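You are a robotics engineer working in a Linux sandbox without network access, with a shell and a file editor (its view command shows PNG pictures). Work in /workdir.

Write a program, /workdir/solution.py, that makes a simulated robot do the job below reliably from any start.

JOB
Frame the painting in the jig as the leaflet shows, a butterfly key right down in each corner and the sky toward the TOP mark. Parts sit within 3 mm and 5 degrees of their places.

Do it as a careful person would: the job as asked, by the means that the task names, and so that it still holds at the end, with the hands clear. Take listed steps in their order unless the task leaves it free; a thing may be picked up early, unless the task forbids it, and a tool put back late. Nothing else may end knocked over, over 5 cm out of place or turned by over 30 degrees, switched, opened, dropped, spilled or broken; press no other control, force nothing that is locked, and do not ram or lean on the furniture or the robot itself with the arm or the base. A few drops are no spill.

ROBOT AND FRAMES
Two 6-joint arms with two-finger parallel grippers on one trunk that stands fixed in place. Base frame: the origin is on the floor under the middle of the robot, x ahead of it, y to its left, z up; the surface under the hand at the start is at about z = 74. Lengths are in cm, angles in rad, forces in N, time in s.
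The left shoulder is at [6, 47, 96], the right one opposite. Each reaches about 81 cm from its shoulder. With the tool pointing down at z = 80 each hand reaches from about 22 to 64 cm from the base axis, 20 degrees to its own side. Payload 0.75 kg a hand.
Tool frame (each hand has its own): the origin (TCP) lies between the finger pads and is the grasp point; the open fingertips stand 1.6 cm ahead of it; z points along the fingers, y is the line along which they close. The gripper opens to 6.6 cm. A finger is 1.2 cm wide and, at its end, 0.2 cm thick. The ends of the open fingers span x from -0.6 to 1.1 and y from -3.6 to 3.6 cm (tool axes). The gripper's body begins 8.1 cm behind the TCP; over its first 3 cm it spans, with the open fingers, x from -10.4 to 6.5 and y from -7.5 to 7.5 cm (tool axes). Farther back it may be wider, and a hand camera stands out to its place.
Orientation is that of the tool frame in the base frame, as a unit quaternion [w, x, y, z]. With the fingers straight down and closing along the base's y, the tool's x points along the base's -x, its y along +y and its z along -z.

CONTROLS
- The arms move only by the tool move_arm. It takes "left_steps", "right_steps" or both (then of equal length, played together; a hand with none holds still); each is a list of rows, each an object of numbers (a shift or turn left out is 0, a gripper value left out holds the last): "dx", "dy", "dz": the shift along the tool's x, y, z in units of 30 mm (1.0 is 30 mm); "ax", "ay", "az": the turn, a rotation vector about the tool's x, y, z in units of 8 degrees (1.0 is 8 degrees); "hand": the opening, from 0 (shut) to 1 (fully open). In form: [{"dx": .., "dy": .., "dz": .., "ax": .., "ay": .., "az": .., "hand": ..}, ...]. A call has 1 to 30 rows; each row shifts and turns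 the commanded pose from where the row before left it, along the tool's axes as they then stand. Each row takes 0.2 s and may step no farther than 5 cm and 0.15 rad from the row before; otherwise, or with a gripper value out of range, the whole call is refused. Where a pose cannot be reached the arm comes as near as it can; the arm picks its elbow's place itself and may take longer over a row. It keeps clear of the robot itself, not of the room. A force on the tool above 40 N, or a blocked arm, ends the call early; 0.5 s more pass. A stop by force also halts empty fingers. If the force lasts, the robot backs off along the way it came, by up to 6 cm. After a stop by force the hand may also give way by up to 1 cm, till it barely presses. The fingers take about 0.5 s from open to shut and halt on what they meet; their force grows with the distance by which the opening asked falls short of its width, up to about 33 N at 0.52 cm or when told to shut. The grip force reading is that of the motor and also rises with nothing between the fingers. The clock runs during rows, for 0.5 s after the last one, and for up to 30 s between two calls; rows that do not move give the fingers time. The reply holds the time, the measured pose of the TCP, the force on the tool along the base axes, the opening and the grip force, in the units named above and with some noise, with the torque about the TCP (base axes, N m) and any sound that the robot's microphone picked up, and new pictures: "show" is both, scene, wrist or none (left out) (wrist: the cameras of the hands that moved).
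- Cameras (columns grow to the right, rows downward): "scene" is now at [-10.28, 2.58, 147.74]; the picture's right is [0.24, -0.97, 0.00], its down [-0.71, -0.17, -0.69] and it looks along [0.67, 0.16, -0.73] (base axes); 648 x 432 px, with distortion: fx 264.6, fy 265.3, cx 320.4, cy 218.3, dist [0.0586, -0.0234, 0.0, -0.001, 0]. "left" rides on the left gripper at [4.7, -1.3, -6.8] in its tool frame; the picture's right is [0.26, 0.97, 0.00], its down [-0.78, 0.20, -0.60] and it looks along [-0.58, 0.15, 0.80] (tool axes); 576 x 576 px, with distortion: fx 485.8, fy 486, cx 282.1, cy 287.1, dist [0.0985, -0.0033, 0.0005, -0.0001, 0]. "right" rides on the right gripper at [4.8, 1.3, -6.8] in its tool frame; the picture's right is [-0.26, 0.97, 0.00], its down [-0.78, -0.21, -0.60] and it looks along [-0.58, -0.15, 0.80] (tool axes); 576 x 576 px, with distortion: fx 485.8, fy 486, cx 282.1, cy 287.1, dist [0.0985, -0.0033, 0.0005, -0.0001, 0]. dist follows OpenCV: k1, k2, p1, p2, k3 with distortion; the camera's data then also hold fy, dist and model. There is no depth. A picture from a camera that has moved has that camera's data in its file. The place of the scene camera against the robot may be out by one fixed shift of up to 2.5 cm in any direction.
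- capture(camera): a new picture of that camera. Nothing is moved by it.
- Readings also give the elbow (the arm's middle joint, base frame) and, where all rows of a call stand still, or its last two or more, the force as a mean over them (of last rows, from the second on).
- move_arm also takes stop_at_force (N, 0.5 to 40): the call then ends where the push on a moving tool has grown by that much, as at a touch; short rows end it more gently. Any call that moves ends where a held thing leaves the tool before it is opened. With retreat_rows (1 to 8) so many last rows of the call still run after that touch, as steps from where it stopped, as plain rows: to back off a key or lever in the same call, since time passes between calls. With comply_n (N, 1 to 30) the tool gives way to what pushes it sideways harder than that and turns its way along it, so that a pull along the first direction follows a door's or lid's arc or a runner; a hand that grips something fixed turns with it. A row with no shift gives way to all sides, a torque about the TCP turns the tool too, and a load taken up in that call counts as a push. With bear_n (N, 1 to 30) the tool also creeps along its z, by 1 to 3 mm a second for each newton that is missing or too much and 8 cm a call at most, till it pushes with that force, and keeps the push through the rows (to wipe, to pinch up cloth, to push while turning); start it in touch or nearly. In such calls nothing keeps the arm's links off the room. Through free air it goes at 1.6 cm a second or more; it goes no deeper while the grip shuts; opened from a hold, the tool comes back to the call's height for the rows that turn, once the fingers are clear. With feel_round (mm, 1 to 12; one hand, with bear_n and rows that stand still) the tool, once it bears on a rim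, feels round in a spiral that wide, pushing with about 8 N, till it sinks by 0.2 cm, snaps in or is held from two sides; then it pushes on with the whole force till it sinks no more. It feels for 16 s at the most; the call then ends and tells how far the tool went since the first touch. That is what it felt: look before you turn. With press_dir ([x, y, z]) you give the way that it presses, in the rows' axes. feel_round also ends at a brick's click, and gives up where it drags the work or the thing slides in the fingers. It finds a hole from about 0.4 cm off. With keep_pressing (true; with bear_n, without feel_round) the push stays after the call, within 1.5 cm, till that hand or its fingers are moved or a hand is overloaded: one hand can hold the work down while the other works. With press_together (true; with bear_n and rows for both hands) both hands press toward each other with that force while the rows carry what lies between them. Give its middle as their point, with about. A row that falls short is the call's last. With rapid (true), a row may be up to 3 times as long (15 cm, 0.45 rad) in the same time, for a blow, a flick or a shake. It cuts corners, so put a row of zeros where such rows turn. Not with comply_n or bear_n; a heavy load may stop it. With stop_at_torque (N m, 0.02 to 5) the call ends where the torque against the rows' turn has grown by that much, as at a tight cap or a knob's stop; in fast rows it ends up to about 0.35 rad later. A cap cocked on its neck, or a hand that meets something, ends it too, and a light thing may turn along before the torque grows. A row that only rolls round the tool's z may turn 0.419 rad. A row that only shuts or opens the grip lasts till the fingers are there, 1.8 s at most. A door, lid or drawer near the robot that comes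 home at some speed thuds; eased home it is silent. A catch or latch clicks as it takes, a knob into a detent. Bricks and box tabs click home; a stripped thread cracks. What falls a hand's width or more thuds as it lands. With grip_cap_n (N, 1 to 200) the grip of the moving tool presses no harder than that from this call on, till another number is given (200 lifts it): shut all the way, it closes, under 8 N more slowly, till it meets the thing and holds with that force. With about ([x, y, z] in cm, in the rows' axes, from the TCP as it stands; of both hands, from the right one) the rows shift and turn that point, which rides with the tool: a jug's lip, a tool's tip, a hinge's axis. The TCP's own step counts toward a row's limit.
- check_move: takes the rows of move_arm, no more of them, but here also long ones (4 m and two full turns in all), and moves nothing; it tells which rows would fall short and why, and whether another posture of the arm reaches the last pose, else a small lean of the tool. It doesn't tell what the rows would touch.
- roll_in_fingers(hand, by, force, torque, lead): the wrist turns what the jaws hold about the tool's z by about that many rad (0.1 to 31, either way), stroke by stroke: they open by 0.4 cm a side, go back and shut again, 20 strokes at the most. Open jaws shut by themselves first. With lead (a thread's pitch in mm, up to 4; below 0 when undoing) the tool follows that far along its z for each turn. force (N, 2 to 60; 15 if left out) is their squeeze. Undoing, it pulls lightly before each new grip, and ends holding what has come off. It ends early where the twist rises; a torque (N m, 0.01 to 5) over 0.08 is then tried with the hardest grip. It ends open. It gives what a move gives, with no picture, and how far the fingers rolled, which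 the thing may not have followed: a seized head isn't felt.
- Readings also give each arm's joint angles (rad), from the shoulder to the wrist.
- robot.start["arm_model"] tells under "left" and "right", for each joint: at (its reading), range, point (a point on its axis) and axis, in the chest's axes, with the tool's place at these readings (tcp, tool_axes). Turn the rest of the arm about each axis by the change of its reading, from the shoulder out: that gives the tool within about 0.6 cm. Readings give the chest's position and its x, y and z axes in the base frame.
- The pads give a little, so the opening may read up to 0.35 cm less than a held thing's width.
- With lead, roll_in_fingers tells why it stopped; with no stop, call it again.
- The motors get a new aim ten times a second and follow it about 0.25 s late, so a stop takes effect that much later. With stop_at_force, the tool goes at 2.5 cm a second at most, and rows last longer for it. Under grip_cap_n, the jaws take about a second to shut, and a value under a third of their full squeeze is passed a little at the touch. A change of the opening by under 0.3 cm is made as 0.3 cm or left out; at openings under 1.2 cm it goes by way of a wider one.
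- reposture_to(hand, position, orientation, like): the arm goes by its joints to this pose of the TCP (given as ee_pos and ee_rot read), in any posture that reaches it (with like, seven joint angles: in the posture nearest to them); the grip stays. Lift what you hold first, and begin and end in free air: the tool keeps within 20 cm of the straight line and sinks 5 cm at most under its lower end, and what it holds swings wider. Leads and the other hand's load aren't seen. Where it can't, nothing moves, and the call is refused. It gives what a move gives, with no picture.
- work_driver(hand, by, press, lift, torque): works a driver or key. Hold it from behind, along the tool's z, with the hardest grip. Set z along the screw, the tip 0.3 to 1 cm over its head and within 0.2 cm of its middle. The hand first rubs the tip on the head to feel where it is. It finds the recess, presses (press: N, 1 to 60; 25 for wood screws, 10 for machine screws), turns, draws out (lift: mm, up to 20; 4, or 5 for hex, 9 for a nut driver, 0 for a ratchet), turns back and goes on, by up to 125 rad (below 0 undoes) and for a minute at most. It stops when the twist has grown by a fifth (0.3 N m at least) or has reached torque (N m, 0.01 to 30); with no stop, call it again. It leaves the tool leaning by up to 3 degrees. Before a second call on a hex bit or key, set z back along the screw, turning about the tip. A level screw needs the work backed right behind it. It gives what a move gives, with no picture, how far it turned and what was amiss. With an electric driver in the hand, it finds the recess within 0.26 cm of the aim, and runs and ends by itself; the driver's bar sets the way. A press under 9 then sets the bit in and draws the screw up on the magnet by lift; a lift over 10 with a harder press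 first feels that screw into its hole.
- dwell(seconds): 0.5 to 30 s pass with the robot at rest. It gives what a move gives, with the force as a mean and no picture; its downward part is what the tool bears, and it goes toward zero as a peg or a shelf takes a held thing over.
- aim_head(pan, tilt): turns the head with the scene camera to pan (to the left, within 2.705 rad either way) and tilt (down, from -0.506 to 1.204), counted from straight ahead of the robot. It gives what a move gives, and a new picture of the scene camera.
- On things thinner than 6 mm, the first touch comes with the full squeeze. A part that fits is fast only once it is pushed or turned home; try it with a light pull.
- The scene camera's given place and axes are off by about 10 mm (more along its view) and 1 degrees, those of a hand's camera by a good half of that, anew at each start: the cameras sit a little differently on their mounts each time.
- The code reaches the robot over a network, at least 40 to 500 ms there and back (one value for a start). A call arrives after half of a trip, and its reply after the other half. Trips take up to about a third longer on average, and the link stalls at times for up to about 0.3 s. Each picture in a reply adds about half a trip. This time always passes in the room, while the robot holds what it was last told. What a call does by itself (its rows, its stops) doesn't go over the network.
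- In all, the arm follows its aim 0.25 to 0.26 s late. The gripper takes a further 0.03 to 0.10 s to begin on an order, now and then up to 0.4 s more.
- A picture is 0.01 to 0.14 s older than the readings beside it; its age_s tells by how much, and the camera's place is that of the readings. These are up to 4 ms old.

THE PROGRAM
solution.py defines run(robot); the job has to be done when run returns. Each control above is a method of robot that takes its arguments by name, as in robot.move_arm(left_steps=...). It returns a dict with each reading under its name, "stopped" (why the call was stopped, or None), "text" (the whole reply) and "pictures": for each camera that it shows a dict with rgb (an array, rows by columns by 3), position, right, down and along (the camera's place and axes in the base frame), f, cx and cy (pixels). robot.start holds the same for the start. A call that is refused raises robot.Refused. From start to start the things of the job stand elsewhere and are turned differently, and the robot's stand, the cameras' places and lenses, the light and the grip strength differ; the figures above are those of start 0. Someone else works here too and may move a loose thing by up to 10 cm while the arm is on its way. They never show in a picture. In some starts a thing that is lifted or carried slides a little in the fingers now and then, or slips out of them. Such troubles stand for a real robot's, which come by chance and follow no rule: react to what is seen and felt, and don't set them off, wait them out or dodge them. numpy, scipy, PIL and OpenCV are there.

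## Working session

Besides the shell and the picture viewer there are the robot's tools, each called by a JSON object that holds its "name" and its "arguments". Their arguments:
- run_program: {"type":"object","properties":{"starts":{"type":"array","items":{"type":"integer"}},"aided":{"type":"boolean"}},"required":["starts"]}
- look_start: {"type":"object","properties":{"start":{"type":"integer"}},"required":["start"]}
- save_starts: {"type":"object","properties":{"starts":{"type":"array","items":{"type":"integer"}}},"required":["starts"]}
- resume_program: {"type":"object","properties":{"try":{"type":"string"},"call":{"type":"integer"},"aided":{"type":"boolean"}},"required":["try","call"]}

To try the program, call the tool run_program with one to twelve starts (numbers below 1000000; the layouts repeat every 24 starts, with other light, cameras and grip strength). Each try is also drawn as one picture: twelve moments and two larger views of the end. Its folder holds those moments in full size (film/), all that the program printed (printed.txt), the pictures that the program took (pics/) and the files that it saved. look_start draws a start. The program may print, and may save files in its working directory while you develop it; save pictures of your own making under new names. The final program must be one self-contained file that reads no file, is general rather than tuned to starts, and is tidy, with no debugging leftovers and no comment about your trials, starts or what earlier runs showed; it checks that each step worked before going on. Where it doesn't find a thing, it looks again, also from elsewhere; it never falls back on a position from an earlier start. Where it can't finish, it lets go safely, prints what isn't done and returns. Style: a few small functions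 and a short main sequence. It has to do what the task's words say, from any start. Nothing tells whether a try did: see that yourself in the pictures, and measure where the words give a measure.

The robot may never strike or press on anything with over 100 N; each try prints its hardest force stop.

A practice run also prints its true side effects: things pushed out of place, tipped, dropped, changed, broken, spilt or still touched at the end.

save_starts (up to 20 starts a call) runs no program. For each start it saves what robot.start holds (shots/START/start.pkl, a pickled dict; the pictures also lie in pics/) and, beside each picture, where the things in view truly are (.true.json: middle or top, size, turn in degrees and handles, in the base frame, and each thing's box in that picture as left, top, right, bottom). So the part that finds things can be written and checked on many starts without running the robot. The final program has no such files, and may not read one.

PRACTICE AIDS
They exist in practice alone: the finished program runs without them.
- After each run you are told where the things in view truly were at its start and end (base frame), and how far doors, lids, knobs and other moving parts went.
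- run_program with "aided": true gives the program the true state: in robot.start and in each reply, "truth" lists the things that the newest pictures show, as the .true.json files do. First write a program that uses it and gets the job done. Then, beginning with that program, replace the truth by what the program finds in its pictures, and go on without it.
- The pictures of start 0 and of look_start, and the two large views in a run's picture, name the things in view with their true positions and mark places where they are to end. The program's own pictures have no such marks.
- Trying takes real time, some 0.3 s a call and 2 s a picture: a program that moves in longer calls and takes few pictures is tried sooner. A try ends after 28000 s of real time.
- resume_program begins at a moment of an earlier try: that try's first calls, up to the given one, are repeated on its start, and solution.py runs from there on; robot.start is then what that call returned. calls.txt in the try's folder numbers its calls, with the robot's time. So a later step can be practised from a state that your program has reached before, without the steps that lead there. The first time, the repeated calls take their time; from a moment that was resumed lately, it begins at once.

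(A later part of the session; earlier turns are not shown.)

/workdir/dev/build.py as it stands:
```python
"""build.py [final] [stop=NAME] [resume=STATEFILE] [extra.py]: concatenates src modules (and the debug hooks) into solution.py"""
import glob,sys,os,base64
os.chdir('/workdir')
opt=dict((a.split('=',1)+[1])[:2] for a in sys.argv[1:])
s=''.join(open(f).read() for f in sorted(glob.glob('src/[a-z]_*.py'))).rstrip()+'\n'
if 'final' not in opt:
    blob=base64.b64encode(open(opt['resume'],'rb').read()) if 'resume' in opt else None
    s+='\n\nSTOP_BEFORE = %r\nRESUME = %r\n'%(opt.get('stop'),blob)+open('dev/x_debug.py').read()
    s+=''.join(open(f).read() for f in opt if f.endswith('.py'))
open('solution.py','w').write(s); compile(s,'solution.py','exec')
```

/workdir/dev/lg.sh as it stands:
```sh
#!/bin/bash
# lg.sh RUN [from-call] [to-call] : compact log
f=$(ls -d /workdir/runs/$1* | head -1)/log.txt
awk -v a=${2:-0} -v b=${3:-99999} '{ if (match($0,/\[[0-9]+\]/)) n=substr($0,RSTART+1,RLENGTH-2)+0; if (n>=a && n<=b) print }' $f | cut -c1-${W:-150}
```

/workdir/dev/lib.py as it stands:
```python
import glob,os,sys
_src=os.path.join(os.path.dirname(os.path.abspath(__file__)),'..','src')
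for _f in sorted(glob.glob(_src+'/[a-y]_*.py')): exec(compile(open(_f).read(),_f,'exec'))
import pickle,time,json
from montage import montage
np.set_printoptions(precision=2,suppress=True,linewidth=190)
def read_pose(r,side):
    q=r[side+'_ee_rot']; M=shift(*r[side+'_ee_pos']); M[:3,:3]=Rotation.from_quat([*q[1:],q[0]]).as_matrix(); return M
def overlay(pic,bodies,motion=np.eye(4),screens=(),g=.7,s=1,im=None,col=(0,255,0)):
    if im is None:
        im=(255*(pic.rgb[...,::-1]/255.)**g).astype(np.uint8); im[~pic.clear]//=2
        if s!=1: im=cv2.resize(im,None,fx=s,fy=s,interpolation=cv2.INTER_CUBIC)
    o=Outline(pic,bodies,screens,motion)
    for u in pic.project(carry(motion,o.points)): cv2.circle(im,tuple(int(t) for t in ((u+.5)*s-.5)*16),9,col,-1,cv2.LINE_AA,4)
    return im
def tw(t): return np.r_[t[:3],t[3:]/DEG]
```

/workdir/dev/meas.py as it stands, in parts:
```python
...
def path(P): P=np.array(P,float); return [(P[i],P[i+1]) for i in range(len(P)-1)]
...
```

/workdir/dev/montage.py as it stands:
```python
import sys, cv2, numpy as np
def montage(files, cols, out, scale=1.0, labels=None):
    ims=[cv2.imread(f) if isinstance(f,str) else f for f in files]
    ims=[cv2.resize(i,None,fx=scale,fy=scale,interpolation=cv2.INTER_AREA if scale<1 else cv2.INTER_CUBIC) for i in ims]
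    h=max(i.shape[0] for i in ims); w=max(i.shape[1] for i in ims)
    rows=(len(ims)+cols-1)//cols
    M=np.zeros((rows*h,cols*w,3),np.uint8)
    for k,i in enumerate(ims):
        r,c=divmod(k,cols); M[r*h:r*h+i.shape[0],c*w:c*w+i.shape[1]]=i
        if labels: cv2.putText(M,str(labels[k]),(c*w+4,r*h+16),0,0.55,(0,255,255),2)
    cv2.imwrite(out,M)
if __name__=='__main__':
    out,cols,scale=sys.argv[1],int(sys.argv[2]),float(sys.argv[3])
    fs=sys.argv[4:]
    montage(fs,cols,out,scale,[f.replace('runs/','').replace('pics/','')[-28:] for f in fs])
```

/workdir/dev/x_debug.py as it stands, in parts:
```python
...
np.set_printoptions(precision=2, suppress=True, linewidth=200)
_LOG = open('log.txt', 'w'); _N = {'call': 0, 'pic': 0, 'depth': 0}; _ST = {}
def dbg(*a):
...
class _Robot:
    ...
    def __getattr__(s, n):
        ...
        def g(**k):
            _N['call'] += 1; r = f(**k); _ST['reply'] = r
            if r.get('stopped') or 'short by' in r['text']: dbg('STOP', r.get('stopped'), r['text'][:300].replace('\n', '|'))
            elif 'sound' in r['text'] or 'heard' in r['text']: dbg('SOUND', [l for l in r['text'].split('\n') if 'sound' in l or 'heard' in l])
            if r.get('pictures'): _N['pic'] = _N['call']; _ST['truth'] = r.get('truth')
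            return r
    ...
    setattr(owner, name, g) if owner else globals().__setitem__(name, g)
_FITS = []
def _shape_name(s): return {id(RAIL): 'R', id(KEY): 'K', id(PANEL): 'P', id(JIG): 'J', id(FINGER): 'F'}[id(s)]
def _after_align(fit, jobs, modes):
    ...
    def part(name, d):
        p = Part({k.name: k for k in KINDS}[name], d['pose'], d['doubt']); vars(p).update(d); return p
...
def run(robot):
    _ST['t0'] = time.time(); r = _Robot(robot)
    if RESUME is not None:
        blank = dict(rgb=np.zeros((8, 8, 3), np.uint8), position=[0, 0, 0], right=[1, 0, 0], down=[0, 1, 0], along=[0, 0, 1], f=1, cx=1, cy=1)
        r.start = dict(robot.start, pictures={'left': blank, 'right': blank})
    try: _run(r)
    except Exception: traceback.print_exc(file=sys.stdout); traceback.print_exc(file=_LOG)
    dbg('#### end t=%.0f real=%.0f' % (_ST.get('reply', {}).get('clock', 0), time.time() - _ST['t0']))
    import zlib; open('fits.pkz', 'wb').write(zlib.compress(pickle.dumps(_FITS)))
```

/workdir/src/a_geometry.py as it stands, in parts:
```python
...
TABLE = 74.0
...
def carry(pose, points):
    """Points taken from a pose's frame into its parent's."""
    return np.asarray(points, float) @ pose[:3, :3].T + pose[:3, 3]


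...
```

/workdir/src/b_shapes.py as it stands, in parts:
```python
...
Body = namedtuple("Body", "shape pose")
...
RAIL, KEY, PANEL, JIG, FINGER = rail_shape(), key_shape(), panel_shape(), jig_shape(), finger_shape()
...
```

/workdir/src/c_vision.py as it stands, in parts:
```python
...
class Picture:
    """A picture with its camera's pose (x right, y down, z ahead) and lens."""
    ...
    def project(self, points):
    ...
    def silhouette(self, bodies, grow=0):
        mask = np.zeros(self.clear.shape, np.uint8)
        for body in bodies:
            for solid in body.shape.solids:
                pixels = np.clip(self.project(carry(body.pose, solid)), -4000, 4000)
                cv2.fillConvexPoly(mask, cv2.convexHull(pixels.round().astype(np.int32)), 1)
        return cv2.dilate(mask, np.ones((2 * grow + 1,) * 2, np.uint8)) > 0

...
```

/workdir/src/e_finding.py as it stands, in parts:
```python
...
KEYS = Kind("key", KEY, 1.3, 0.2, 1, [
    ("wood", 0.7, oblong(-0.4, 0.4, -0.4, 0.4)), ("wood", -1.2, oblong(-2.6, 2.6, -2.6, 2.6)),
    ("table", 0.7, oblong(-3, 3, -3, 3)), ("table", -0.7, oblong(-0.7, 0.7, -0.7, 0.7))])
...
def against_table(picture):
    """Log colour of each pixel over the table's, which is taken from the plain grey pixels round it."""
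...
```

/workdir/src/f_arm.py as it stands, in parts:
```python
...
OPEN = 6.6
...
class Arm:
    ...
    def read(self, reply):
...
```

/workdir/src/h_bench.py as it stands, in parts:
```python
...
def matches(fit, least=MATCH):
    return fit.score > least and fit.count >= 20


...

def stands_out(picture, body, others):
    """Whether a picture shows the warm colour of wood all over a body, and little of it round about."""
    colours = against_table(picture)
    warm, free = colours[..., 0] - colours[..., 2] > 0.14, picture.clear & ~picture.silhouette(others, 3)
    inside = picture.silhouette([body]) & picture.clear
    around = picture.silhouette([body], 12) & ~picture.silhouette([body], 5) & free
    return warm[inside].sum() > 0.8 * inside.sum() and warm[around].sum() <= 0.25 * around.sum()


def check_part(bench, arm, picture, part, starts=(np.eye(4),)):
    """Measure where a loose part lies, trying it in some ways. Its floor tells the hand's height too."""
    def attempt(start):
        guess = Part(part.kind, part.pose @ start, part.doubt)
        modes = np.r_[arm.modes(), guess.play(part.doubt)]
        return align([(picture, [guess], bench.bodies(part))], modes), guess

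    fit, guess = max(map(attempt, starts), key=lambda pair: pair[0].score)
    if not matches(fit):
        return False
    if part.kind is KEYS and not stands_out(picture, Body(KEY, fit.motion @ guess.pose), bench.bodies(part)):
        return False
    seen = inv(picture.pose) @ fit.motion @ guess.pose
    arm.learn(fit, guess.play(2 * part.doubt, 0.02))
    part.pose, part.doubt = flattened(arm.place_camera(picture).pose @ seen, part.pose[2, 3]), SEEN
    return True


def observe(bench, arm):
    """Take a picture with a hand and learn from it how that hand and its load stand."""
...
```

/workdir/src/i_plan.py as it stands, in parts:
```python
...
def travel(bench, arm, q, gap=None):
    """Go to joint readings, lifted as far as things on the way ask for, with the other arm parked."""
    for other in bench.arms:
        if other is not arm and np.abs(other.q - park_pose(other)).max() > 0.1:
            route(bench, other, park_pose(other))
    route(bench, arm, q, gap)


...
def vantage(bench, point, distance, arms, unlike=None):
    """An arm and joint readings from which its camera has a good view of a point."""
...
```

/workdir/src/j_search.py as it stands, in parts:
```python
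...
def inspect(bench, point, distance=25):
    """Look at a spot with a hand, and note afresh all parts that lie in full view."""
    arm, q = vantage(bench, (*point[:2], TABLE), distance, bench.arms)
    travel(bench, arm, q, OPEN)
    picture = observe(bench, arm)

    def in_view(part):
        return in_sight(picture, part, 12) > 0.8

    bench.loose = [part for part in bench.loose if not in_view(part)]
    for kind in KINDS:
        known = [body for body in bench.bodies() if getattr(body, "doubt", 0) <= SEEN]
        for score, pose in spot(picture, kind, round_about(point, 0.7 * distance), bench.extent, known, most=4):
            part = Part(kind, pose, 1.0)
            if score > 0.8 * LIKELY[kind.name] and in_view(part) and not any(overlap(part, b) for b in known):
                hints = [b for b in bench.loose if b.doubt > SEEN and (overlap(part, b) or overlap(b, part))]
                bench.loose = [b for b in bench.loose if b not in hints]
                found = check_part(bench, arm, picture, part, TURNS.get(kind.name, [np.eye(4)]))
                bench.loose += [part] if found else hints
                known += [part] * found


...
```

```bash
cd /workdir; python3 - <<'E'
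p='dev/x_debug.py'; s=open(p).read()
s=s.replace("if r.get('pictures'): _N['pic'] = _N['call'];","if r.get('pictures'): _N['pic'] = _N['call']; _PICS.append(_N['call']);")
s=s.replace("_FITS = []\n","").replace("_ST = {}","_ST = {}; _FITS = []; _PICS = []")
s=s.replace("pickle.dumps(_FITS)","pickle.dumps((_FITS, _PICS))")
open(p,'w').write(s)
E
cat > dev/show.py <<'E'
"""show.py RUN call [call...] [o=0] [c=halfsize] [s=scale] [cols=n] [w=which shape letter]: montage of pictures with the last fits drawn"""
import sys; sys.path.insert(0,'/workdir/dev')
from lib import *
import zlib
from PIL import Image
SH=dict(R=RAIL,K=KEY,P=PANEL,J=JIG,F=FINGER)
def load(name):
    run=sorted(glob.glob('/workdir/runs/'+name+'*'))[0]
    F,P=pickle.loads(zlib.decompress(open(run+'/fits.pkz','rb').read()))
    pics=sorted(glob.glob(run+'/pics/*.png'),key=lambda f:int(os.path.basename(f).split('_')[0]))[-len(P):]
    return F,dict(zip(P,pics))
def picture(f):
    d=json.load(open(f[:-4]+'.json')); d['rgb']=np.array(Image.open(f).convert('RGB')); return Picture(d)
def bodies(l): return [Body(SH[n],p) for n,p in l]
if __name__=='__main__':
    opt=dict(a.split('=') for a in sys.argv[2:] if '=' in a); calls=[int(a) for a in sys.argv[2:] if '=' not in a]
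    F,files=load(sys.argv[1]); ims=[]; s=float(opt.get('s',1))
    for c in calls:
        pic=picture(files[c]); fits=[f for f in F if f[0]==c]
        im=cv2.resize((255*(pic.rgb[...,::-1]/255.)**.75).astype(np.uint8),None,fx=s,fy=s,interpolation=cv2.INTER_CUBIC); mid=pic.size/2
        best={}
        for f in fits:
            key=(''.join(n for n,_ in f[3]),tuple((f[3][0][1][:2,3]/3).round()))
            if key not in best or f[6][1]>best[key][6][1]: best[key]=f
        for (names,_),f in best.items():
            pic.pose=f[1]; col={'J':(0,255,0),'R':(255,255,0),'K':(0,0,255),'P':(255,0,255),'F':(0,255,255)}[names[0]]
            if names[0]==opt.get('w'): mid=pic.project(carry(f[6][0]@f[3][0][1],SH[names[0]].points.mean(0)))
            if opt.get('o','1')!='0' and (opt.get('o','1')=='1' or names[0] in opt['o']): overlay(pic,bodies(f[3]),f[6][0],bodies(f[4]),s=s,im=im,col=col)
        if 'c' in opt:
            h=int(opt['c']); u,v=np.clip(mid,h,pic.size-h); im=im[int((v-h)*s):int((v+h)*s),int((u-h)*s):int((u+h)*s)]
        ims.append(im)
    montage(ims,int(opt.get('cols',min(3,len(ims)))),'/workdir/dev/m.png',1.0,calls)
E
python3 dev/montage.py dev/m.png 3 0.7 runs/014_start12/pics/{314_left,317_right,321_right}.png
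```

```text
(no output)
```

View /workdir/dev/m.png

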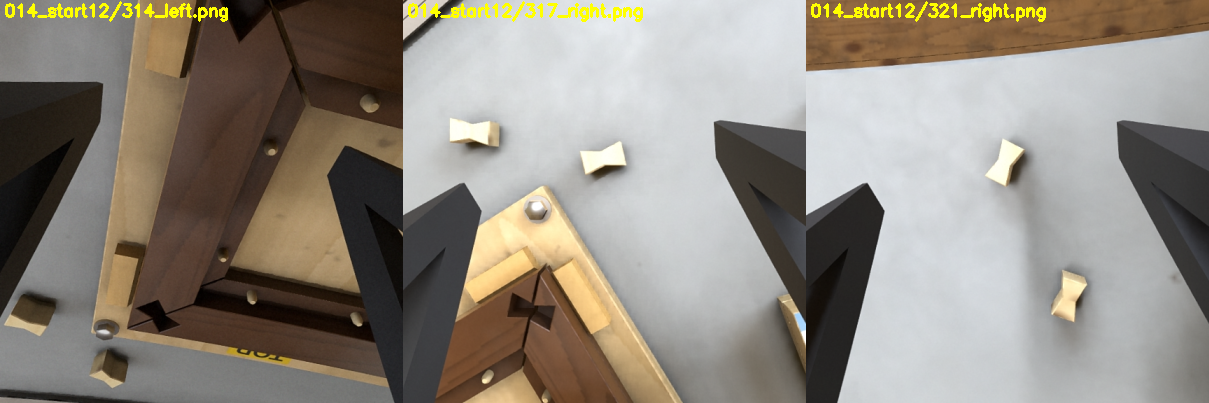

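```bash
cd /workdir; python3 - <<'E'
p='src/h_bench.py'; s=open(p).read()
a=s.index('def stands_out'); b=s.index('def check_part')
s=s[:a]+'''def stands_out(picture, body, others):
    """Whether a picture shows a body in a warmer colour than the table, and no timber round about it."""
    colours = against_table(picture)
    warmth, free = colours[..., 0] - colours[..., 2], picture.clear & ~picture.silhouette(others, 3)
    around = picture.silhouette([body], 12) & ~picture.silhouette([body], 5) & free
    return (np.median(warmth[picture.silhouette([body]) & picture.clear]) > 0.03
            and (warmth[around] > 0.14).sum() <= 0.25 * around.sum())


'''+s[b:]
s=s.replace('''    if not matches(fit):
        return False
    if part.kind is KEYS and not stands_out(picture, Body(KEY, fit.motion @ guess.pose), bench.bodies(part)):
        return False
''','''    if not matches(fit) or part.kind is KEYS and not (
            matches(fit, 0.5) and stands_out(picture, Body(KEY, fit.motion @ guess.pose), bench.bodies(part))):
        return False
''')
open(p,'w').write(s)
p='src/j_search.py'; s=open(p).read()
s=s.replace('''    arm, q = vantage(bench, (*point[:2], TABLE), distance, bench.arms)
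    travel(bench, arm, q, OPEN)
    picture = observe(bench, arm)
''','''    try:
        arm, q = vantage(bench, (*point[:2], TABLE), distance, bench.arms)
    except Trouble:
        return
    travel(bench, arm, q, OPEN)
    picture = observe(bench, arm)
''')
open(p,'w').write(s)
E
python3 dev/build.py resume=runs/014_start12/state_275.pkz
```

```text
(no output)
```

{"name": "resume_program", "arguments": {"try": "014_start12", "call": 275}}

```text
start 12: the program ran to its end; ended at 1016 s after 360 calls; force stops 0; side effects: none; picture: runs/015_start12/film.png
truly, at the start (base frame, cm): walnut rail middle [30.1, 24.8, 74.9], turned 8.0 degrees; butterfly key middle [57.7, -1.5, 74.8], turned 54.0 degrees; walnut rail middle [29.5, 35.1, 74.9], turned 14.0 degrees; butterfly key middle [48.6, -18.4, 74.8], turned -110.0 degrees; walnut rail middle [36.3, 47.3, 74.9], turned 5.0 degrees; butterfly key middle [52.7, -7.0, 74.8], turned 71.0 degrees; walnut rail middle [49.0, 31.3, 74.9], turned -124.0 degrees; butterfly key middle [51.7, -26.0, 74.8], turned 60.0 degrees; barn panel middle [32.5, -25.0, 75.0], turned -44.0 degrees; spruce panel middle [34.6, -12.6, 75.0], turned -102.0 degrees; floor slat middle [30.7, 54.3, 74.7], turned -1.0 degrees; floor slat middle [30.7, 60.9, 74.7], turned 1.0 degrees; carrier end middle [46.0, 60.5, 81.5], turned -180.0 degrees; floor slat middle [30.7, 67.5, 74.7], turned 0.0 degrees
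truly, at the end (base frame, cm): walnut rail middle [47.1, 8.1, 76.1], turned 90.0 degrees; butterfly key middle [57.7, -1.5, 74.8], turned 54.0 degrees; walnut rail middle [40.2, 15.0, 76.1], turned 180.0 degrees; butterfly key middle [60.1, -23.3, 74.8], turned 0.0 degrees; walnut rail middle [39.8, 1.0, 76.1], turned 0.0 degrees; butterfly key middle [46.3, 1.1, 77.6], turned 67.0 degrees; walnut rail middle [33.2, 8.2, 76.1], turned -90.0 degrees; butterfly key middle [48.1, -7.5, 74.8], turned 76.0 degrees; barn panel middle [32.5, -25.0, 75.0], turned -44.0 degrees; spruce panel middle [34.6, -12.6, 75.0], turned -102.0 degrees; floor slat middle [30.7, 54.3, 74.7], turned -1.0 degrees; floor slat middle [30.7, 60.9, 74.7], turned 1.0 degrees; carrier end middle [46.0, 60.5, 81.5], turned -180.0 degrees; floor slat middle [30.7, 67.5, 74.7], turned 0.0 degrees; bit holder middle [26.7, 75.5, 74.8], turned 0.0 degrees; handle key middle [28.1, 84.2, 77.3], turned 0.0 degrees
top right key: it does not sit right
top right key: the key is not where it was
Stopped: the top right key could not be fitted
```

```bash
cd /workdir; W=135 dev/lg.sh 015 | grep -v "=spot\|=align R \|=align K.* s0.[0-3]\|stands_out" | head -230
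```

```text
[275] #### fill top right key t=0 real=0
[275] inspect [54.  -7.4 74.7]
  [276] =route l q[-0.15 -0.52  2.19  0.    1.47 -0.15] miss [ 6. -1.  6.  0. -2. 13.]
  [277] =route r q[ 0.88  0.86  0.97 -0.53  1.16 -1.69] miss [-8. -9. 10.  9. -5. -1.]
  [278] =align JRRRR pic278 s0.63 n811 d[0.19 0.15 0.07] r[-1.4  0.3  0.3]
    [278] =align K pic278 s0.75 n85 d[0.26 0.28 0.03] r[ 0.   0.  23.2]
    [278] =align K pic278 s0.74 n82 d[0.27 0.29 0.02] r[ 0.1  0.  -6.7]
  [278] =check_part True (58.66 -2.11 74.00 y53.2 t0.0)
    [278] =align K pic278 s0.69 n70 d[ 0.2   0.52 -0.02] r[ 0.   0.  10.8]
    [278] =align K pic278 s0.70 n63 d[ 0.2   0.52 -0.03] r[  0.1   0.1 -19. ]
  [278] =check_part True (53.60 -7.48 74.00 y71.0 t0.0)
[278] =inspect b?[ 33.2 -25.2] s?[ 35.2 -13.2] k?[ 49.6 -18.8] k?[ 52.6 -26.4] k?[47.  52.4] k[58.7 -2.1] k[53.6 -7.5]
[278] inspect [ 49.6 -18.8  74.7]
  [279] =route r q[ 0.82  0.73  1.22 -0.5   1.37 -1.08] miss [ -2. -11.   2.   0.   0.  -2.]
  [280] =align JRRRR pic280 s0.79 n68 d[ 0.15 -0.16 -0.13] r[-0.3 -0.1 -0.2]
    [280] =align K pic280 s0.75 n70 d[ 0.18  0.41 -0.03] r[0.1 0.1 9.7]
    [280] =align K pic280 s0.76 n71 d[ 0.18  0.41 -0.03] r[  0.2   0.1 -20.1]
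  [280] =check_part True (49.38 -18.79 74.00 y69.9 t0.0)
    [280] =align K pic280 s0.48 n67 d[ 0.61 -0.29  0.  ] r[  0.    0.  -32.8]
    [280] =align K pic280 s0.74 n76 d[0.32 0.59 0.02] r[ 0.2  0.  10.8]
    [280] =align K pic280 s0.73 n77 d[0.32 0.59 0.02] r[  0.2   0.  -19.1]
    [280] =align K pic280 s0.47 n65 d[ 0.61 -0.3  -0.  ] r[-0.   0.  -3.5]
  [280] =check_part True (53.52 -7.41 74.00 y70.8 t0.0)
  [280] =check_part False (39.80 -11.60 74.00 y0.0 t0.0)
[280] =inspect b?[ 33.2 -25.2] k?[ 52.6 -26.4] k?[47.  52.4] k[58.7 -2.1] k[ 49.4 -18.8] k[53.5 -7.4] s?[ 35.2 -13.2]
[280] inspect [ 52.6 -26.4  74.7]
  [281] =route r q[ 0.65  0.77  1.15 -0.46  1.48 -0.95] miss [ 3. -1. -1.  1.  3.  0.]
  [282] =align JRRRR pic282 s0.00 n0 d[0. 0. 0.] r[0. 0. 0.]
    [282] =align K pic282 s0.74 n76 d[ 0.18  0.6  -0.02] r[ 0.2  0.1 10. ]
    [282] =align K pic282 s0.71 n73 d[ 0.18  0.6  -0.01] r[  0.2   0.1 -20. ]
  [282] =check_part True (49.38 -18.81 74.00 y70.0 t0.0)
    [282] =align K pic282 s0.82 n69 d[ 0.21  0.23 -0.04] r[0.1 0.1 0.2]
    [282] =align K pic282 s0.82 n69 d[ 0.21  0.23 -0.03] r[  0.1   0.1 -29.5]
  [282] =check_part True (52.41 -26.37 74.00 y60.2 t0.0)
[282] =inspect b?[ 33.2 -25.2] k?[47.  52.4] k[58.7 -2.1] k[53.5 -7.4] s?[ 35.2 -13.2] k[ 49.4 -18.8] k[ 52.4 -26.4]
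[282] pick right key (53.52 -7.41 74.00 y70.8 t0.0) tilt 20 x 0.1 w 1.0
  [283] =route r q[ 0.6   0.72  1.3   0.28  0.85 -0.74] miss [ -3. -12.   9.   2.  -2.  -0.]
  [284] =align JRRRR pic284 s0.74 n424 d[ 0.2  -0.08  0.1 ] r[ 0.2 -0.5 -0.2]
    [284] =align K pic284 s0.73 n95 d[ 0.04 -0.12  0.02] r[ 0. -0.  0.]
  [284] =check_part True (53.56 -7.53 74.00 y70.8 t0.0)
  [285] =slide r miss [-0.1   0.07  0.06] [ 0.1 -0.3  0.4] F[-5. -3.  1.] gap 6.60
  [286] =align JRRRR pic286 s0.69 n247 d[ 0.1   0.03 -0.  ] r[ 0.1 -0.2 -0.1]
    [286] =align K pic286 s0.71 n119 d[-0.02 -0.02  0.03] r[ 0. -0. -0.]
  [286] =check_part True (53.54 -7.55 74.00 y70.8 t0.0)
  [292] =slide r miss [ 0.02 -0.02 -0.07] [-0.  -0.1 -0.1] F[-1. -0. -2.] gap 2.42
  [298] =slide r miss [-0.21  0.04  0.03] [-0.3  0.3  0. ] F[ 4.  3. -2.] gap 2.42
  [299] =fingers_to 0.00 -> 0.98
  [301] =slide r miss [-0.14 -0.02 -0.09] [ 0.1  0.3 -0.2] F[ 6.  5. -2.] gap 0.98
[301] put top right key (48.79 -0.14 75.80 y44.3 t0.0)
  [302] =align K pic302 s0.64 n61 d[ 0.04 -0.12  0.06] r[-2.4 -0.   0.8]
  [302] =align JRRRR pic302 s0.75 n408 d[ 0.12  0.16 -0.01] r[ 0.1 -0.5 -0.4]
  [303] =route r q[ 0.85  0.87  1.05 -0.02  0.81  0.16] miss [-3. -4. -0.  3. -6. -1.]
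  [304] =align K pic304 s0.69 n66 d[-0.03 -0.    0.  ] r[-0.4  0.   0.9]
  [304] =align JRRRR pic304 s0.57 n805 d[ 0.02  0.1  -0.15] r[-0.  -0.2 -0.1]
  [310] =slide r miss [-0.14  0.16  0.16] [0.1 0.  0.3] F[ 5.  6. -3.] gap 0.98
  [311] =align K pic311 s0.83 n67 d[-0.03 -0.02  0.02] r[-0.2  0.1 -0.1]
  [311] =align JRRRR pic311 s0.58 n652 d[ 0.01 -0.04 -0.07] r[-0.1 -0.1  0.1]
  [316] =slide r miss [-0.03 -0.09  0.1 ] [-0.4  0.1  0.4] F[2. 2. 1.] gap 0.98
  [317] =align K pic317 s0.84 n66 d[ 0.01  0.   -0.01] r[ 0.  -0.1 -0. ]
  [317] =align JRRRR pic317 s0.58 n671 d[-0.02  0.02 -0.05] r[-0.   0.1 -0.1]
  [322] =slide r miss [0.05 0.11 0.17] [ 0.3  0.  -0.2] F[2. 2. 1.] gap 0.98
  [323] =align K pic323 s0.83 n67 d[-0. -0.  0.] r[ 0.  -0.  -0.1]
  [323] =align JRRRR pic323 s0.59 n678 d[-0.   -0.06  0.01] r[-0.1  0.1  0. ]
  [328] =slide r miss [0.01 0.06 0.02] [ 0.3  0.1 -0.1] F[-5. -4.  0.] gap 0.98
  [334] =slide r miss [-0.23 -0.32 -0.66] [-0.9  0.7  0.2] F[ 2.  1. 24.] gap 0.98
  [334] let_go (49.03 0.25 76.96 y44.1 t1.2)
    [335] =fingers_to 2.08 -> 2.04
    [337] =slide r miss [ 0.02 -0.01 -0.07] [-0.1 -0.2  0.2] F[ 5.  5. -1.] gap 2.09
[338] =fingers_to 6.60 -> 6.58
[339] =align JRRRRK pic339 s0.45 n924 d[-0.02  0.01  0.03] r[0.2 0.  0.1]
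[340] =route r q[0.74 0.79 1.11 0.43 0.84 2.31] miss [-2. -4. -5.  1. -0. -6.]
[341] =align JRRRRK pic341 s0.64 n1034 d[ 0.27 -0.09 -0.09] r[ 0.   0.1 -0.2]
[341] =align K pic341 s0.49 n91 d[ 0.05 -0.16  0.01] r[ 1.9  1.7 -2.1]
[341] =misfit [0.35 1.22] (49.09 0.09 76.97 y41.9 t3.0) off (0.27 -0.10 1.17 y-2.7 t3.0)
[341] press 18
  [342] =route r q[0.77 0.86 1.03 0.27 0.88 2.53] miss [-1. -5.  4.  6. -5. -2.]
  [343] =align JRRRRK pic343 s0.67 n756 d[ 0.08  0.01 -0.  ] r[ 0.   0.1 -0.1]
  [349] =slide r miss [-0.1  -0.22 -0.25] [-0.3  0.4 -0. ] F[ 6.  6. -2.] gap 0.00
  [349] bear 18 [ 5.7  6.3 -2.4]
  [354] =slide r miss [-0.21  0.08 -0.11] [-0.1  0.1 -0.1] F[-0.  1. -2.] gap 0.00
[355] =fingers_to 6.60 -> 6.58
[356] =align JRRRRK pic356 s0.57 n977 d[ 0.06 -0.02 -0.07] r[-1.2 -0.6  0.2]
[356] =align K pic356 s0.42 n101 d[-0.22 -0.11  0.13] r[-5.   3.2  1.7]
[356] =misfit [0.21 1.4 ] (48.87 -0.02 77.10 y43.6 t4.7) off (0.05 -0.07 1.30 y-0.8 t4.7)
[356] press 26
  [357] =route r q[0.78 0.86 1.03 0.26 0.89 2.54] miss [  0. -10.  -3.   7.   2.   4.]
  [358] =align JRRRRK pic358 s0.66 n781 d[-0.11 -0.05 -0.07] r[-0.1 -0.3  0.1]
  [364] =slide r miss [-0.1   0.11  0.02] [-0.   0.1 -0. ] F[ 1.  2. -3.] gap 0.00
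  [364] bear 26 [ 0.6  1.5 -3.3]
  [373] =slide r miss [-0.04 -0.    0.33] [-0.   0.2 -0.2] F[ 5.  3. -1.] gap 0.00
[374] =fingers_to 6.60 -> 6.60
[375] =align JRRRRK pic375 s0.53 n1079 d[ 0.03 -0.04  0.03] r[-0.8 -0.2  0. ]
[375] =align K pic375 s0.42 n83 d[-0.14  0.08  0.04] r[-0.6 -1.1 -0.2]
[375] =misfit [0.19 1.41] (48.74 0.06 77.14 y43.4 t4.1) off (0.05 0.06 1.34 y-1.1 t4.1)
[375] press 34
  [376] =route r q[0.78 0.85 1.03 0.26 0.89 2.54] miss [ -3. -11.  -3.  11.   4. -11.]
  [377] =align JRRRRK pic377 s0.62 n802 d[-0.06  0.08  0.04] r[ 0.  -0.1  0.1]
  [383] =slide r miss [-0.06 -0.15 -0.13] [-0.   0.3  0.1] F[-0.  0. -2.] gap 0.00
  [383] bear 34 [-0.5  0.4 -2.1]
  [391] =slide r miss [ 0.14 -0.03  0.11] [ 0.  -0.3 -0.2] F[-2. -2.  1.] gap 0.00
[392] =fingers_to 6.60 -> 6.55
[393] =align JRRRRK pic393 s0.50 n1075 d[ 0.07 -0.11 -0.07] r[-0.2 -0.5  0.2]
[393] =align K pic393 s0.51 n94 d[-0.03  0.13  0.35] r[ 1.8  1.3 -1. ]
[393] =misfit [0.39 1.79] (48.71 0.19 77.49 y42.5 t4.4) off (0.26 0.09 1.69 y-1.7 t4.4)
[393] pick right key (49.38 -18.81 74.00 y70.0 t0.0) tilt -10 x 0.1 w 1.0
  [394] =route r q[0.56 0.6  1.47 0.13 0.91 2.46] miss [ 2. -6. -7.  7.  4.  6.]
  [395] =align JRRRRK pic395 s0.00 n0 d[0. 0. 0.] r[0. 0. 0.]
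    [395] =align K pic395 s0.78 n95 d[ 0.27 -0.04  0.11] r[-0.  -0.1 -0.5]
  [395] =check_part True (49.61 -18.87 74.00 y69.6 t0.0)
  [401] =slide r miss [-0.01  0.08  0.01] [ 0.2 -0.2  0.3] F[ 0. -1. -3.] gap 6.55
  [402] =align JRRRRK pic402 s0.00 n0 d[0. 0. 0.] r[0. 0. 0.]
    [402] =align K pic402 s0.72 n114 d[-0.08 -0.06 -0.03] r[-0.1  0.2 -0.1]
  [402] =check_part True (49.54 -18.92 74.00 y69.4 t0.0)
  [408] =slide r miss [-0.15  0.25  0.01] [-0.   0.5  0.1] F[ 2.  2. -3.] gap 2.42
  [414] =slide r miss [ 0.2  -0.04  0.19] [-0.  -0.2 -0.2] F[-0.  1. -2.] gap 2.42
  [415] =fingers_to 0.00 -> 0.98
  [417] =slide r miss [0.08 0.17 0.13] [ 0.4 -0.2  0.3] F[-0. -1. -3.] gap 0.98
[417] put table (49.00 -8.00 74.00 y-30.0 t0.0)
  [418] =align K pic418 s0.70 n58 d[-0.15  0.15 -0.02] r[ 5.1 -1.2  0.4]
  [418] =align JRRRRK pic418 s0.00 n0 d[0. 0. 0.] r[0. 0. 0.]
  [420] =route r q[ 0.79  0.97  0.87 -0.09  1.27 -1.75] miss [ 1. -1. -3.  4. -1. -1.]
  [421] =align K pic421 s0.70 n57 d[ 0.03 -0.02  0.09] r[-0.2  0.1 -0.3]
  [421] =align JRRRRK pic421 s0.72 n127 d[ 0.03 -0.03  0.  ] r[-0.1 -0.1  0. ]
  [427] =slide r miss [-0.02 -0.05 -0.05] [-0.1  0.1 -0.1] F[-0. -1. -2.] gap 0.96
  [433] =slide r miss [-0.08 -0.12  0.  ] [-0.3  0.2 -0.2] F[5. 5. 2.] gap 0.96
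  [433] let_go (49.09 -7.86 73.97 y-29.8 t0.3)
    [434] =fingers_to 2.06 -> 2.04
    [436] =slide r miss [0.1  0.16 0.03] [ 0.4 -0.3 -0.4] F[ 2.  0. -2.] gap 2.04
[436] pick right key (52.41 -26.37 74.00 y60.2 t0.0) tilt -10 x -0.1 w 1.0
  [437] =route r q[ 0.47  0.74  1.22 -0.09  1.31 -0.5 ] miss [-4. -6. -9. 12.  7. -6.]
  [438] =align JRRRRK pic438 s0.00 n0 d[0. 0. 0.] r[0. 0. 0.]
    [438] =align K pic438 s0.77 n94 d[ 0.11 -0.09 -0.04] r[ 0.1  0.  -0.9]
  [438] =check_part True (52.52 -26.45 74.00 y59.3 t0.0)
  [439] =slide r miss [0.07 0.07 0.12] [ 0.   0.3 -0. ] F[-5. -3.  2.] gap 6.60
  [440] =align JRRRRK pic440 s0.00 n0 d[0. 0. 0.] r[0. 0. 0.]
    [440] =align K pic440 s0.68 n112 d[ 0.04 -0.05 -0.07] r[ 0.2 -0.   0.3]
  [440] =check_part True (52.56 -26.50 74.00 y59.6 t0.0)
  [446] =slide r miss [ 0.16 -0.02  0.18] [-0.1 -0.3 -0.2] F[ 2.  2. -2.] gap 2.40
  [448] =slide r miss [-0.03  0.02  0.04] [ 0.  -0.1 -0.2] F[ 0. -0. -1.] gap 2.40
  [449] =fingers_to 0.00 -> 0.96
  [450] =slide r miss [0.   0.06 0.28] [ 0.1  0.2 -0.1] F[ 3.  0. -2.] gap 0.96
[450] put table (49.00 -20.00 74.00 y-30.0 t0.0)
  [451] =align K pic451 s0.74 n57 d[ 0.08 -0.03 -0.06] r[-2.5  0.9  0.2]
  [451] =align JRRRRK pic451 s0.00 n0 d[0. 0. 0.] r[0. 0. 0.]
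  [452] =route r q[0.53 0.74 1.33 0.13 1.11 1.04] miss [ 3. -6. -8.  1.  9.  5.]
  [453] =align K pic453 s0.75 n58 d[ 0.   -0.04 -0.05] r[-0.1  0.1 -0.1]
  [453] =align JRRRRK pic453 s0.00 n0 d[0. 0. 0.] r[0. 0. 0.]
  [456] =slide r miss [0.01 0.03 0.  ] [ 0.1 -0.1  0.1] F[-2. -2. -1.] gap 0.96
  [462] =slide r miss [0.23 0.14 0.02] [ 0.6 -0.4 -0.2] F[-1. -1. -1.] gap 0.96
  [462] let_go (48.75 -20.17 73.95 y-29.8 t0.7)
    [463] =fingers_to 2.06 -> 2.04
    [465] =slide r miss [0.06 0.09 0.01] [ 0.3 -0.2 -0.1] F[-1. -1. -2.] gap 2.04
[465] pick right key (49.00 -8.00 74.00 y-30.0 t0.0) tilt -10 x 0.1 w 1.0
  [466] =route r q[ 0.81  0.91  0.89 -0.17  1.28 -1.72] miss [ -1.   4. -14.   8.   9.  -3.]
  [467] =align JRRRRK pic467 s0.61 n1017 d[ 0.01 -0.02 -0.11] r[-0.9 -0.3 -0. ]
    [467] =align K pic467 s0.78 n93 d[ 0.12  0.14 -0.02] r[0.1 0.  0.2]
  [467] =check_part True (49.12 -7.87 74.00 y-29.8 t0.0)
  [470] =slide r miss [-0.01 -0.06 -0.12] [ 0.1 -0.   0.1] F[-7. -6.  0.] gap 6.60
  [471] =align JRRRRK pic471 s0.59 n765 d[ 0.1  -0.11 -0.01] r[-0.8 -0.  -0. ]
    [471] =align K pic471 s0.80 n114 d[ 0.    0.02 -0.08] r[ 0.3  0.1 -0. ]
  [471] =check_part True (49.12 -7.86 74.00 y-29.8 t0.0)
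  [477] =slide r miss [0.14 0.19 0.23] [ 0.2 -0.1  0. ] F[-2. -3.  2.] gap 2.42
  [483] =slide r miss [ 0.19 -0.07  0.24] [-0.1 -0.3 -0.1] F[-0. -1. -2.] gap 2.42
  [484] =fingers_to 0.00 -> 1.01
  [486] =slide r miss [ 0.02 -0.01 -0.01] [-0.2  0.1 -0.2] F[ 0. -1. -3.] gap 1.01
[486] put table (27.00 -2.00 74.00 y180.0 t0.0)
  [487] =align K pic487 s0.68 n70 d[ 0.11 -0.   -0.06] r[-1.8 -2.4  0.5]
  [487] =align JRRRRK pic487 s0.65 n117 d[ 0.02 -0.08  0.03] r[-0.1 -0.1  0. ]
  [488] =route r q[1.11 0.73 1.34 0.12 1.11 1.11] miss [ -1.   4. -17.  -4.  11.  -2.]
  [489] =align K pic489 s0.71 n67 d[ 0.04 -0.02 -0.11] r[0.1 0.1 0.1]
  [489] =align JRRRRK pic489 s0.81 n111 d[-0.17 -0.1  -0.28] r[-0.1  0.6 -0.1]
  [495] =slide r miss [0.22 0.13 0.13] [ 0.2 -0.1 -0.1] F[-0.  1. -1.] gap 1.01
  [499] =slide r miss [0.06 0.01 0.03] [ 0.  -0.  -0.3] F[-2. -5.  1.] gap 1.01
  [499] let_go (26.94 -2.01 73.94 y-179.7 t0.0)
    [500] =fingers_to 2.11 -> 2.11
    [502] =slide r miss [0.04 0.18 0.11] [ 0.4 -0.   0.2] F[ 1. -1. -3.] gap 2.11
[502] pick right key (49.00 -20.00 74.00 y-30.0 t0.0) tilt -10 x -0.1 w 1.0
  [503] =route r q[0.53 0.7  1.29 0.16 1.22 1.04] miss [  5.  12. -16.   2.   5.   6.]
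  [504] =align JRRRRK pic504 s0.00 n0 d[0. 0. 0.] r[0. 0. 0.]
    [504] =align K pic504 s0.66 n91 d[-0.15 -0.18 -0.14] r[-0.1  0.2  0.9]
  [504] =check_part True (48.87 -20.17 74.00 y-29.1 t0.0)
  [507] =slide r miss [-0.04  0.11  0.08] [ 0.4 -0.   0.1] F[-5. -4.  1.] gap 6.55
  [508] =align JRRRRK pic508 s0.00 n0 d[0. 0. 0.] r[0. 0. 0.]
    [508] =align K pic508 s0.65 n114 d[-0.05  0.11  0.04] r[ 0.2 -0.1 -0.5]
  [508] =check_part False (48.87 -20.17 74.00 y-29.1 t0.0)
  [508] TROUBLE the key is not where it was
[508] inspect [47.  52.4 74.7]
[508] =inspect b?[ 33.2 -25.2] k?[47.  52.4] k[58.7 -2.1] s?[ 35.2 -13.2] k[27. -2.] k?[ 48.9 -20.2]
[508] inspect [ 48.87 -20.17  74.7 ]
  [509] =route r q[0.35 0.69 1.29 0.54 1.28 1.27] miss [ -1.   3. -12.   6.   3.  -1.]
  [510] =align JRRRRK pic510 s0.00 n0 d[0. 0. 0.] r[0. 0. 0.]
    [510] =align K pic510 s0.77 n72 d[ 0.36 -0.16  0.03] r[  0.1   0.  -30.2]
    [510] =align K pic510 s0.77 n74 d[ 0.36 -0.17  0.02] r[ 0.1  0.  29.6]
    [510] =align K pic510 s0.78 n72 d[ 0.36 -0.17  0.03] r[ 0.1  0.  -0.3]
  [510] =check_part True (49.03 -20.14 74.00 y149.7 t0.0)
    [510] =align K pic510 s0.57 n45 d[-1.27  0.05  0.04] r[  0.    0.1 -12.1]
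    [510] =align K pic510 s0.45 n68 d[-0.54  0.43  0.04] r[0.1 0.1 8.5]
    [510] =align K pic510 s0.47 n69 d[-0.65  0.4   0.01] r[  0.    0.1 -15.5]
    [510] =align K pic510 s0.45 n68 d[-0.68  0.37  0.02] r[  0.    0.  -41.6]
    [510] =align K pic510 s0.57 n43 d[-1.32 -0.01  0.04] r[ 0.1  0.1 21.6]
  [510] =check_part False (41.27 -16.17 74.00 y0.0 t0.0)
    [510] =align K pic510 s0.43 n57 d[-1.25  0.11  0.03] r[-0.   0.1 -0.3]
  [510] =check_part False (39.47 -23.37 74.00 y0.0 t0.0)
  [510] =check_part False (49.27 -32.17 74.00 y0.0 t0.0)
[510] =inspect k?[47.  52.4] k[58.7 -2.1] s?[ 35.2 -13.2] k[27. -2.] k[ 49.  -20.1] b?[ 33.2 -25.2]
[510] pick right key (27.00 -2.00 74.00 y180.0 t0.0) tilt -10 x -0.1 w 1.0
  [512] =route r q[ 1.22  0.61  1.47 -0.19  0.99 -1.77] miss [  0.  -1. -11.   9.   7.   1.]
  [513] =align JRRRRK pic513 s0.53 n431 d[-0.14 -0.28  0.03] r[-0.1  0.3 -0. ]
    [513] =align K pic513 s0.72 n93 d[-0.02  0.11 -0.04] r[ 0.1  0.  -0.2]
  [513] =check_part True (26.98 -1.89 74.00 y179.8 t0.0)
  [519] =slide r miss [0.2  0.23 0.23] [ 0.2 -0.2  0.1] F[ 0.  2. -2.] gap 6.55
  [520] =align JRRRRK pic520 s0.75 n257 d[-0.06 -0.    0.  ] r[ 0.2  1.  -0. ]
    [520] =align K pic520 s0.61 n113 d[ 0.03 -0.01 -0.02] r[ 0.2  0.1 -0.2]
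  [520] =check_part True (27.01 -1.90 74.00 y179.7 t0.0)
  [526] =slide r miss [0.2  0.39 0.24] [ 0.8 -0.3  0.1] F[-0.  0. -2.] gap 2.40
  [532] =slide r miss [0.19 0.12 0.19] [ 0.1 -0.2 -0.1] F[ 2.  5. -2.] gap 2.40
  [533] =fingers_to 0.00 -> 0.96
  [535] =slide r miss [-0.06  0.   -0.21] [0.3 0.1 0.1] F[-0. -2. -2.] gap 0.94
[535] put table (43.00 -8.00 74.00 y-15.0 t0.0)
  [536] =align K pic536 s0.58 n59 d[-0.04 -0.21 -0.21] r[-0.3 -3.5 -0.4]
  [536] =align JRRRRK pic536 s0.72 n212 d[-0.01 -0.16  0.  ] r[-0.2 -0.2 -0.1]
  [538] =route r q[0.79 0.86 1.1  0.1  1.23 1.06] miss [  1.   8. -11.  -0.  15.  -7.]
  [539] =align K pic539 s0.73 n59 d[ 0.04 -0.05 -0.2 ] r[-0.5  0.9  0.1]
  [539] =align JRRRRK pic539 s0.50 n255 d[-0.05 -0.02  0.01] r[-0.5 -0.1  0.1]
  [545] =slide r miss [0.26 0.18 0.27] [ 0.4 -0.4 -0.1] F[-1. -0. -2.] gap 0.94
  [551] =slide r miss [-0.1  -0.15 -0.06] [-0.4  0.4 -0.1] F[-5. -4.  1.] gap 0.94
  [551] let_go (43.12 -7.84 74.02 y-14.9 t0.6)
    [552] =fingers_to 2.04 -> 2.04
    [553] =slide r miss [0.18 0.02 0.23] [-0.2 -0.3 -0.2] F[ 1.  2. -3.] gap 2.04
[553] pick right key (49.03 -20.14 74.00 y149.7 t0.0) tilt -10 x -0.1 w 1.0
```

```bash
cd /workdir; python3 dev/show.py 015 323 339 341 356 375 393 c=90 s=2.4 w=K o=KJ
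```

```text
(no output)
```

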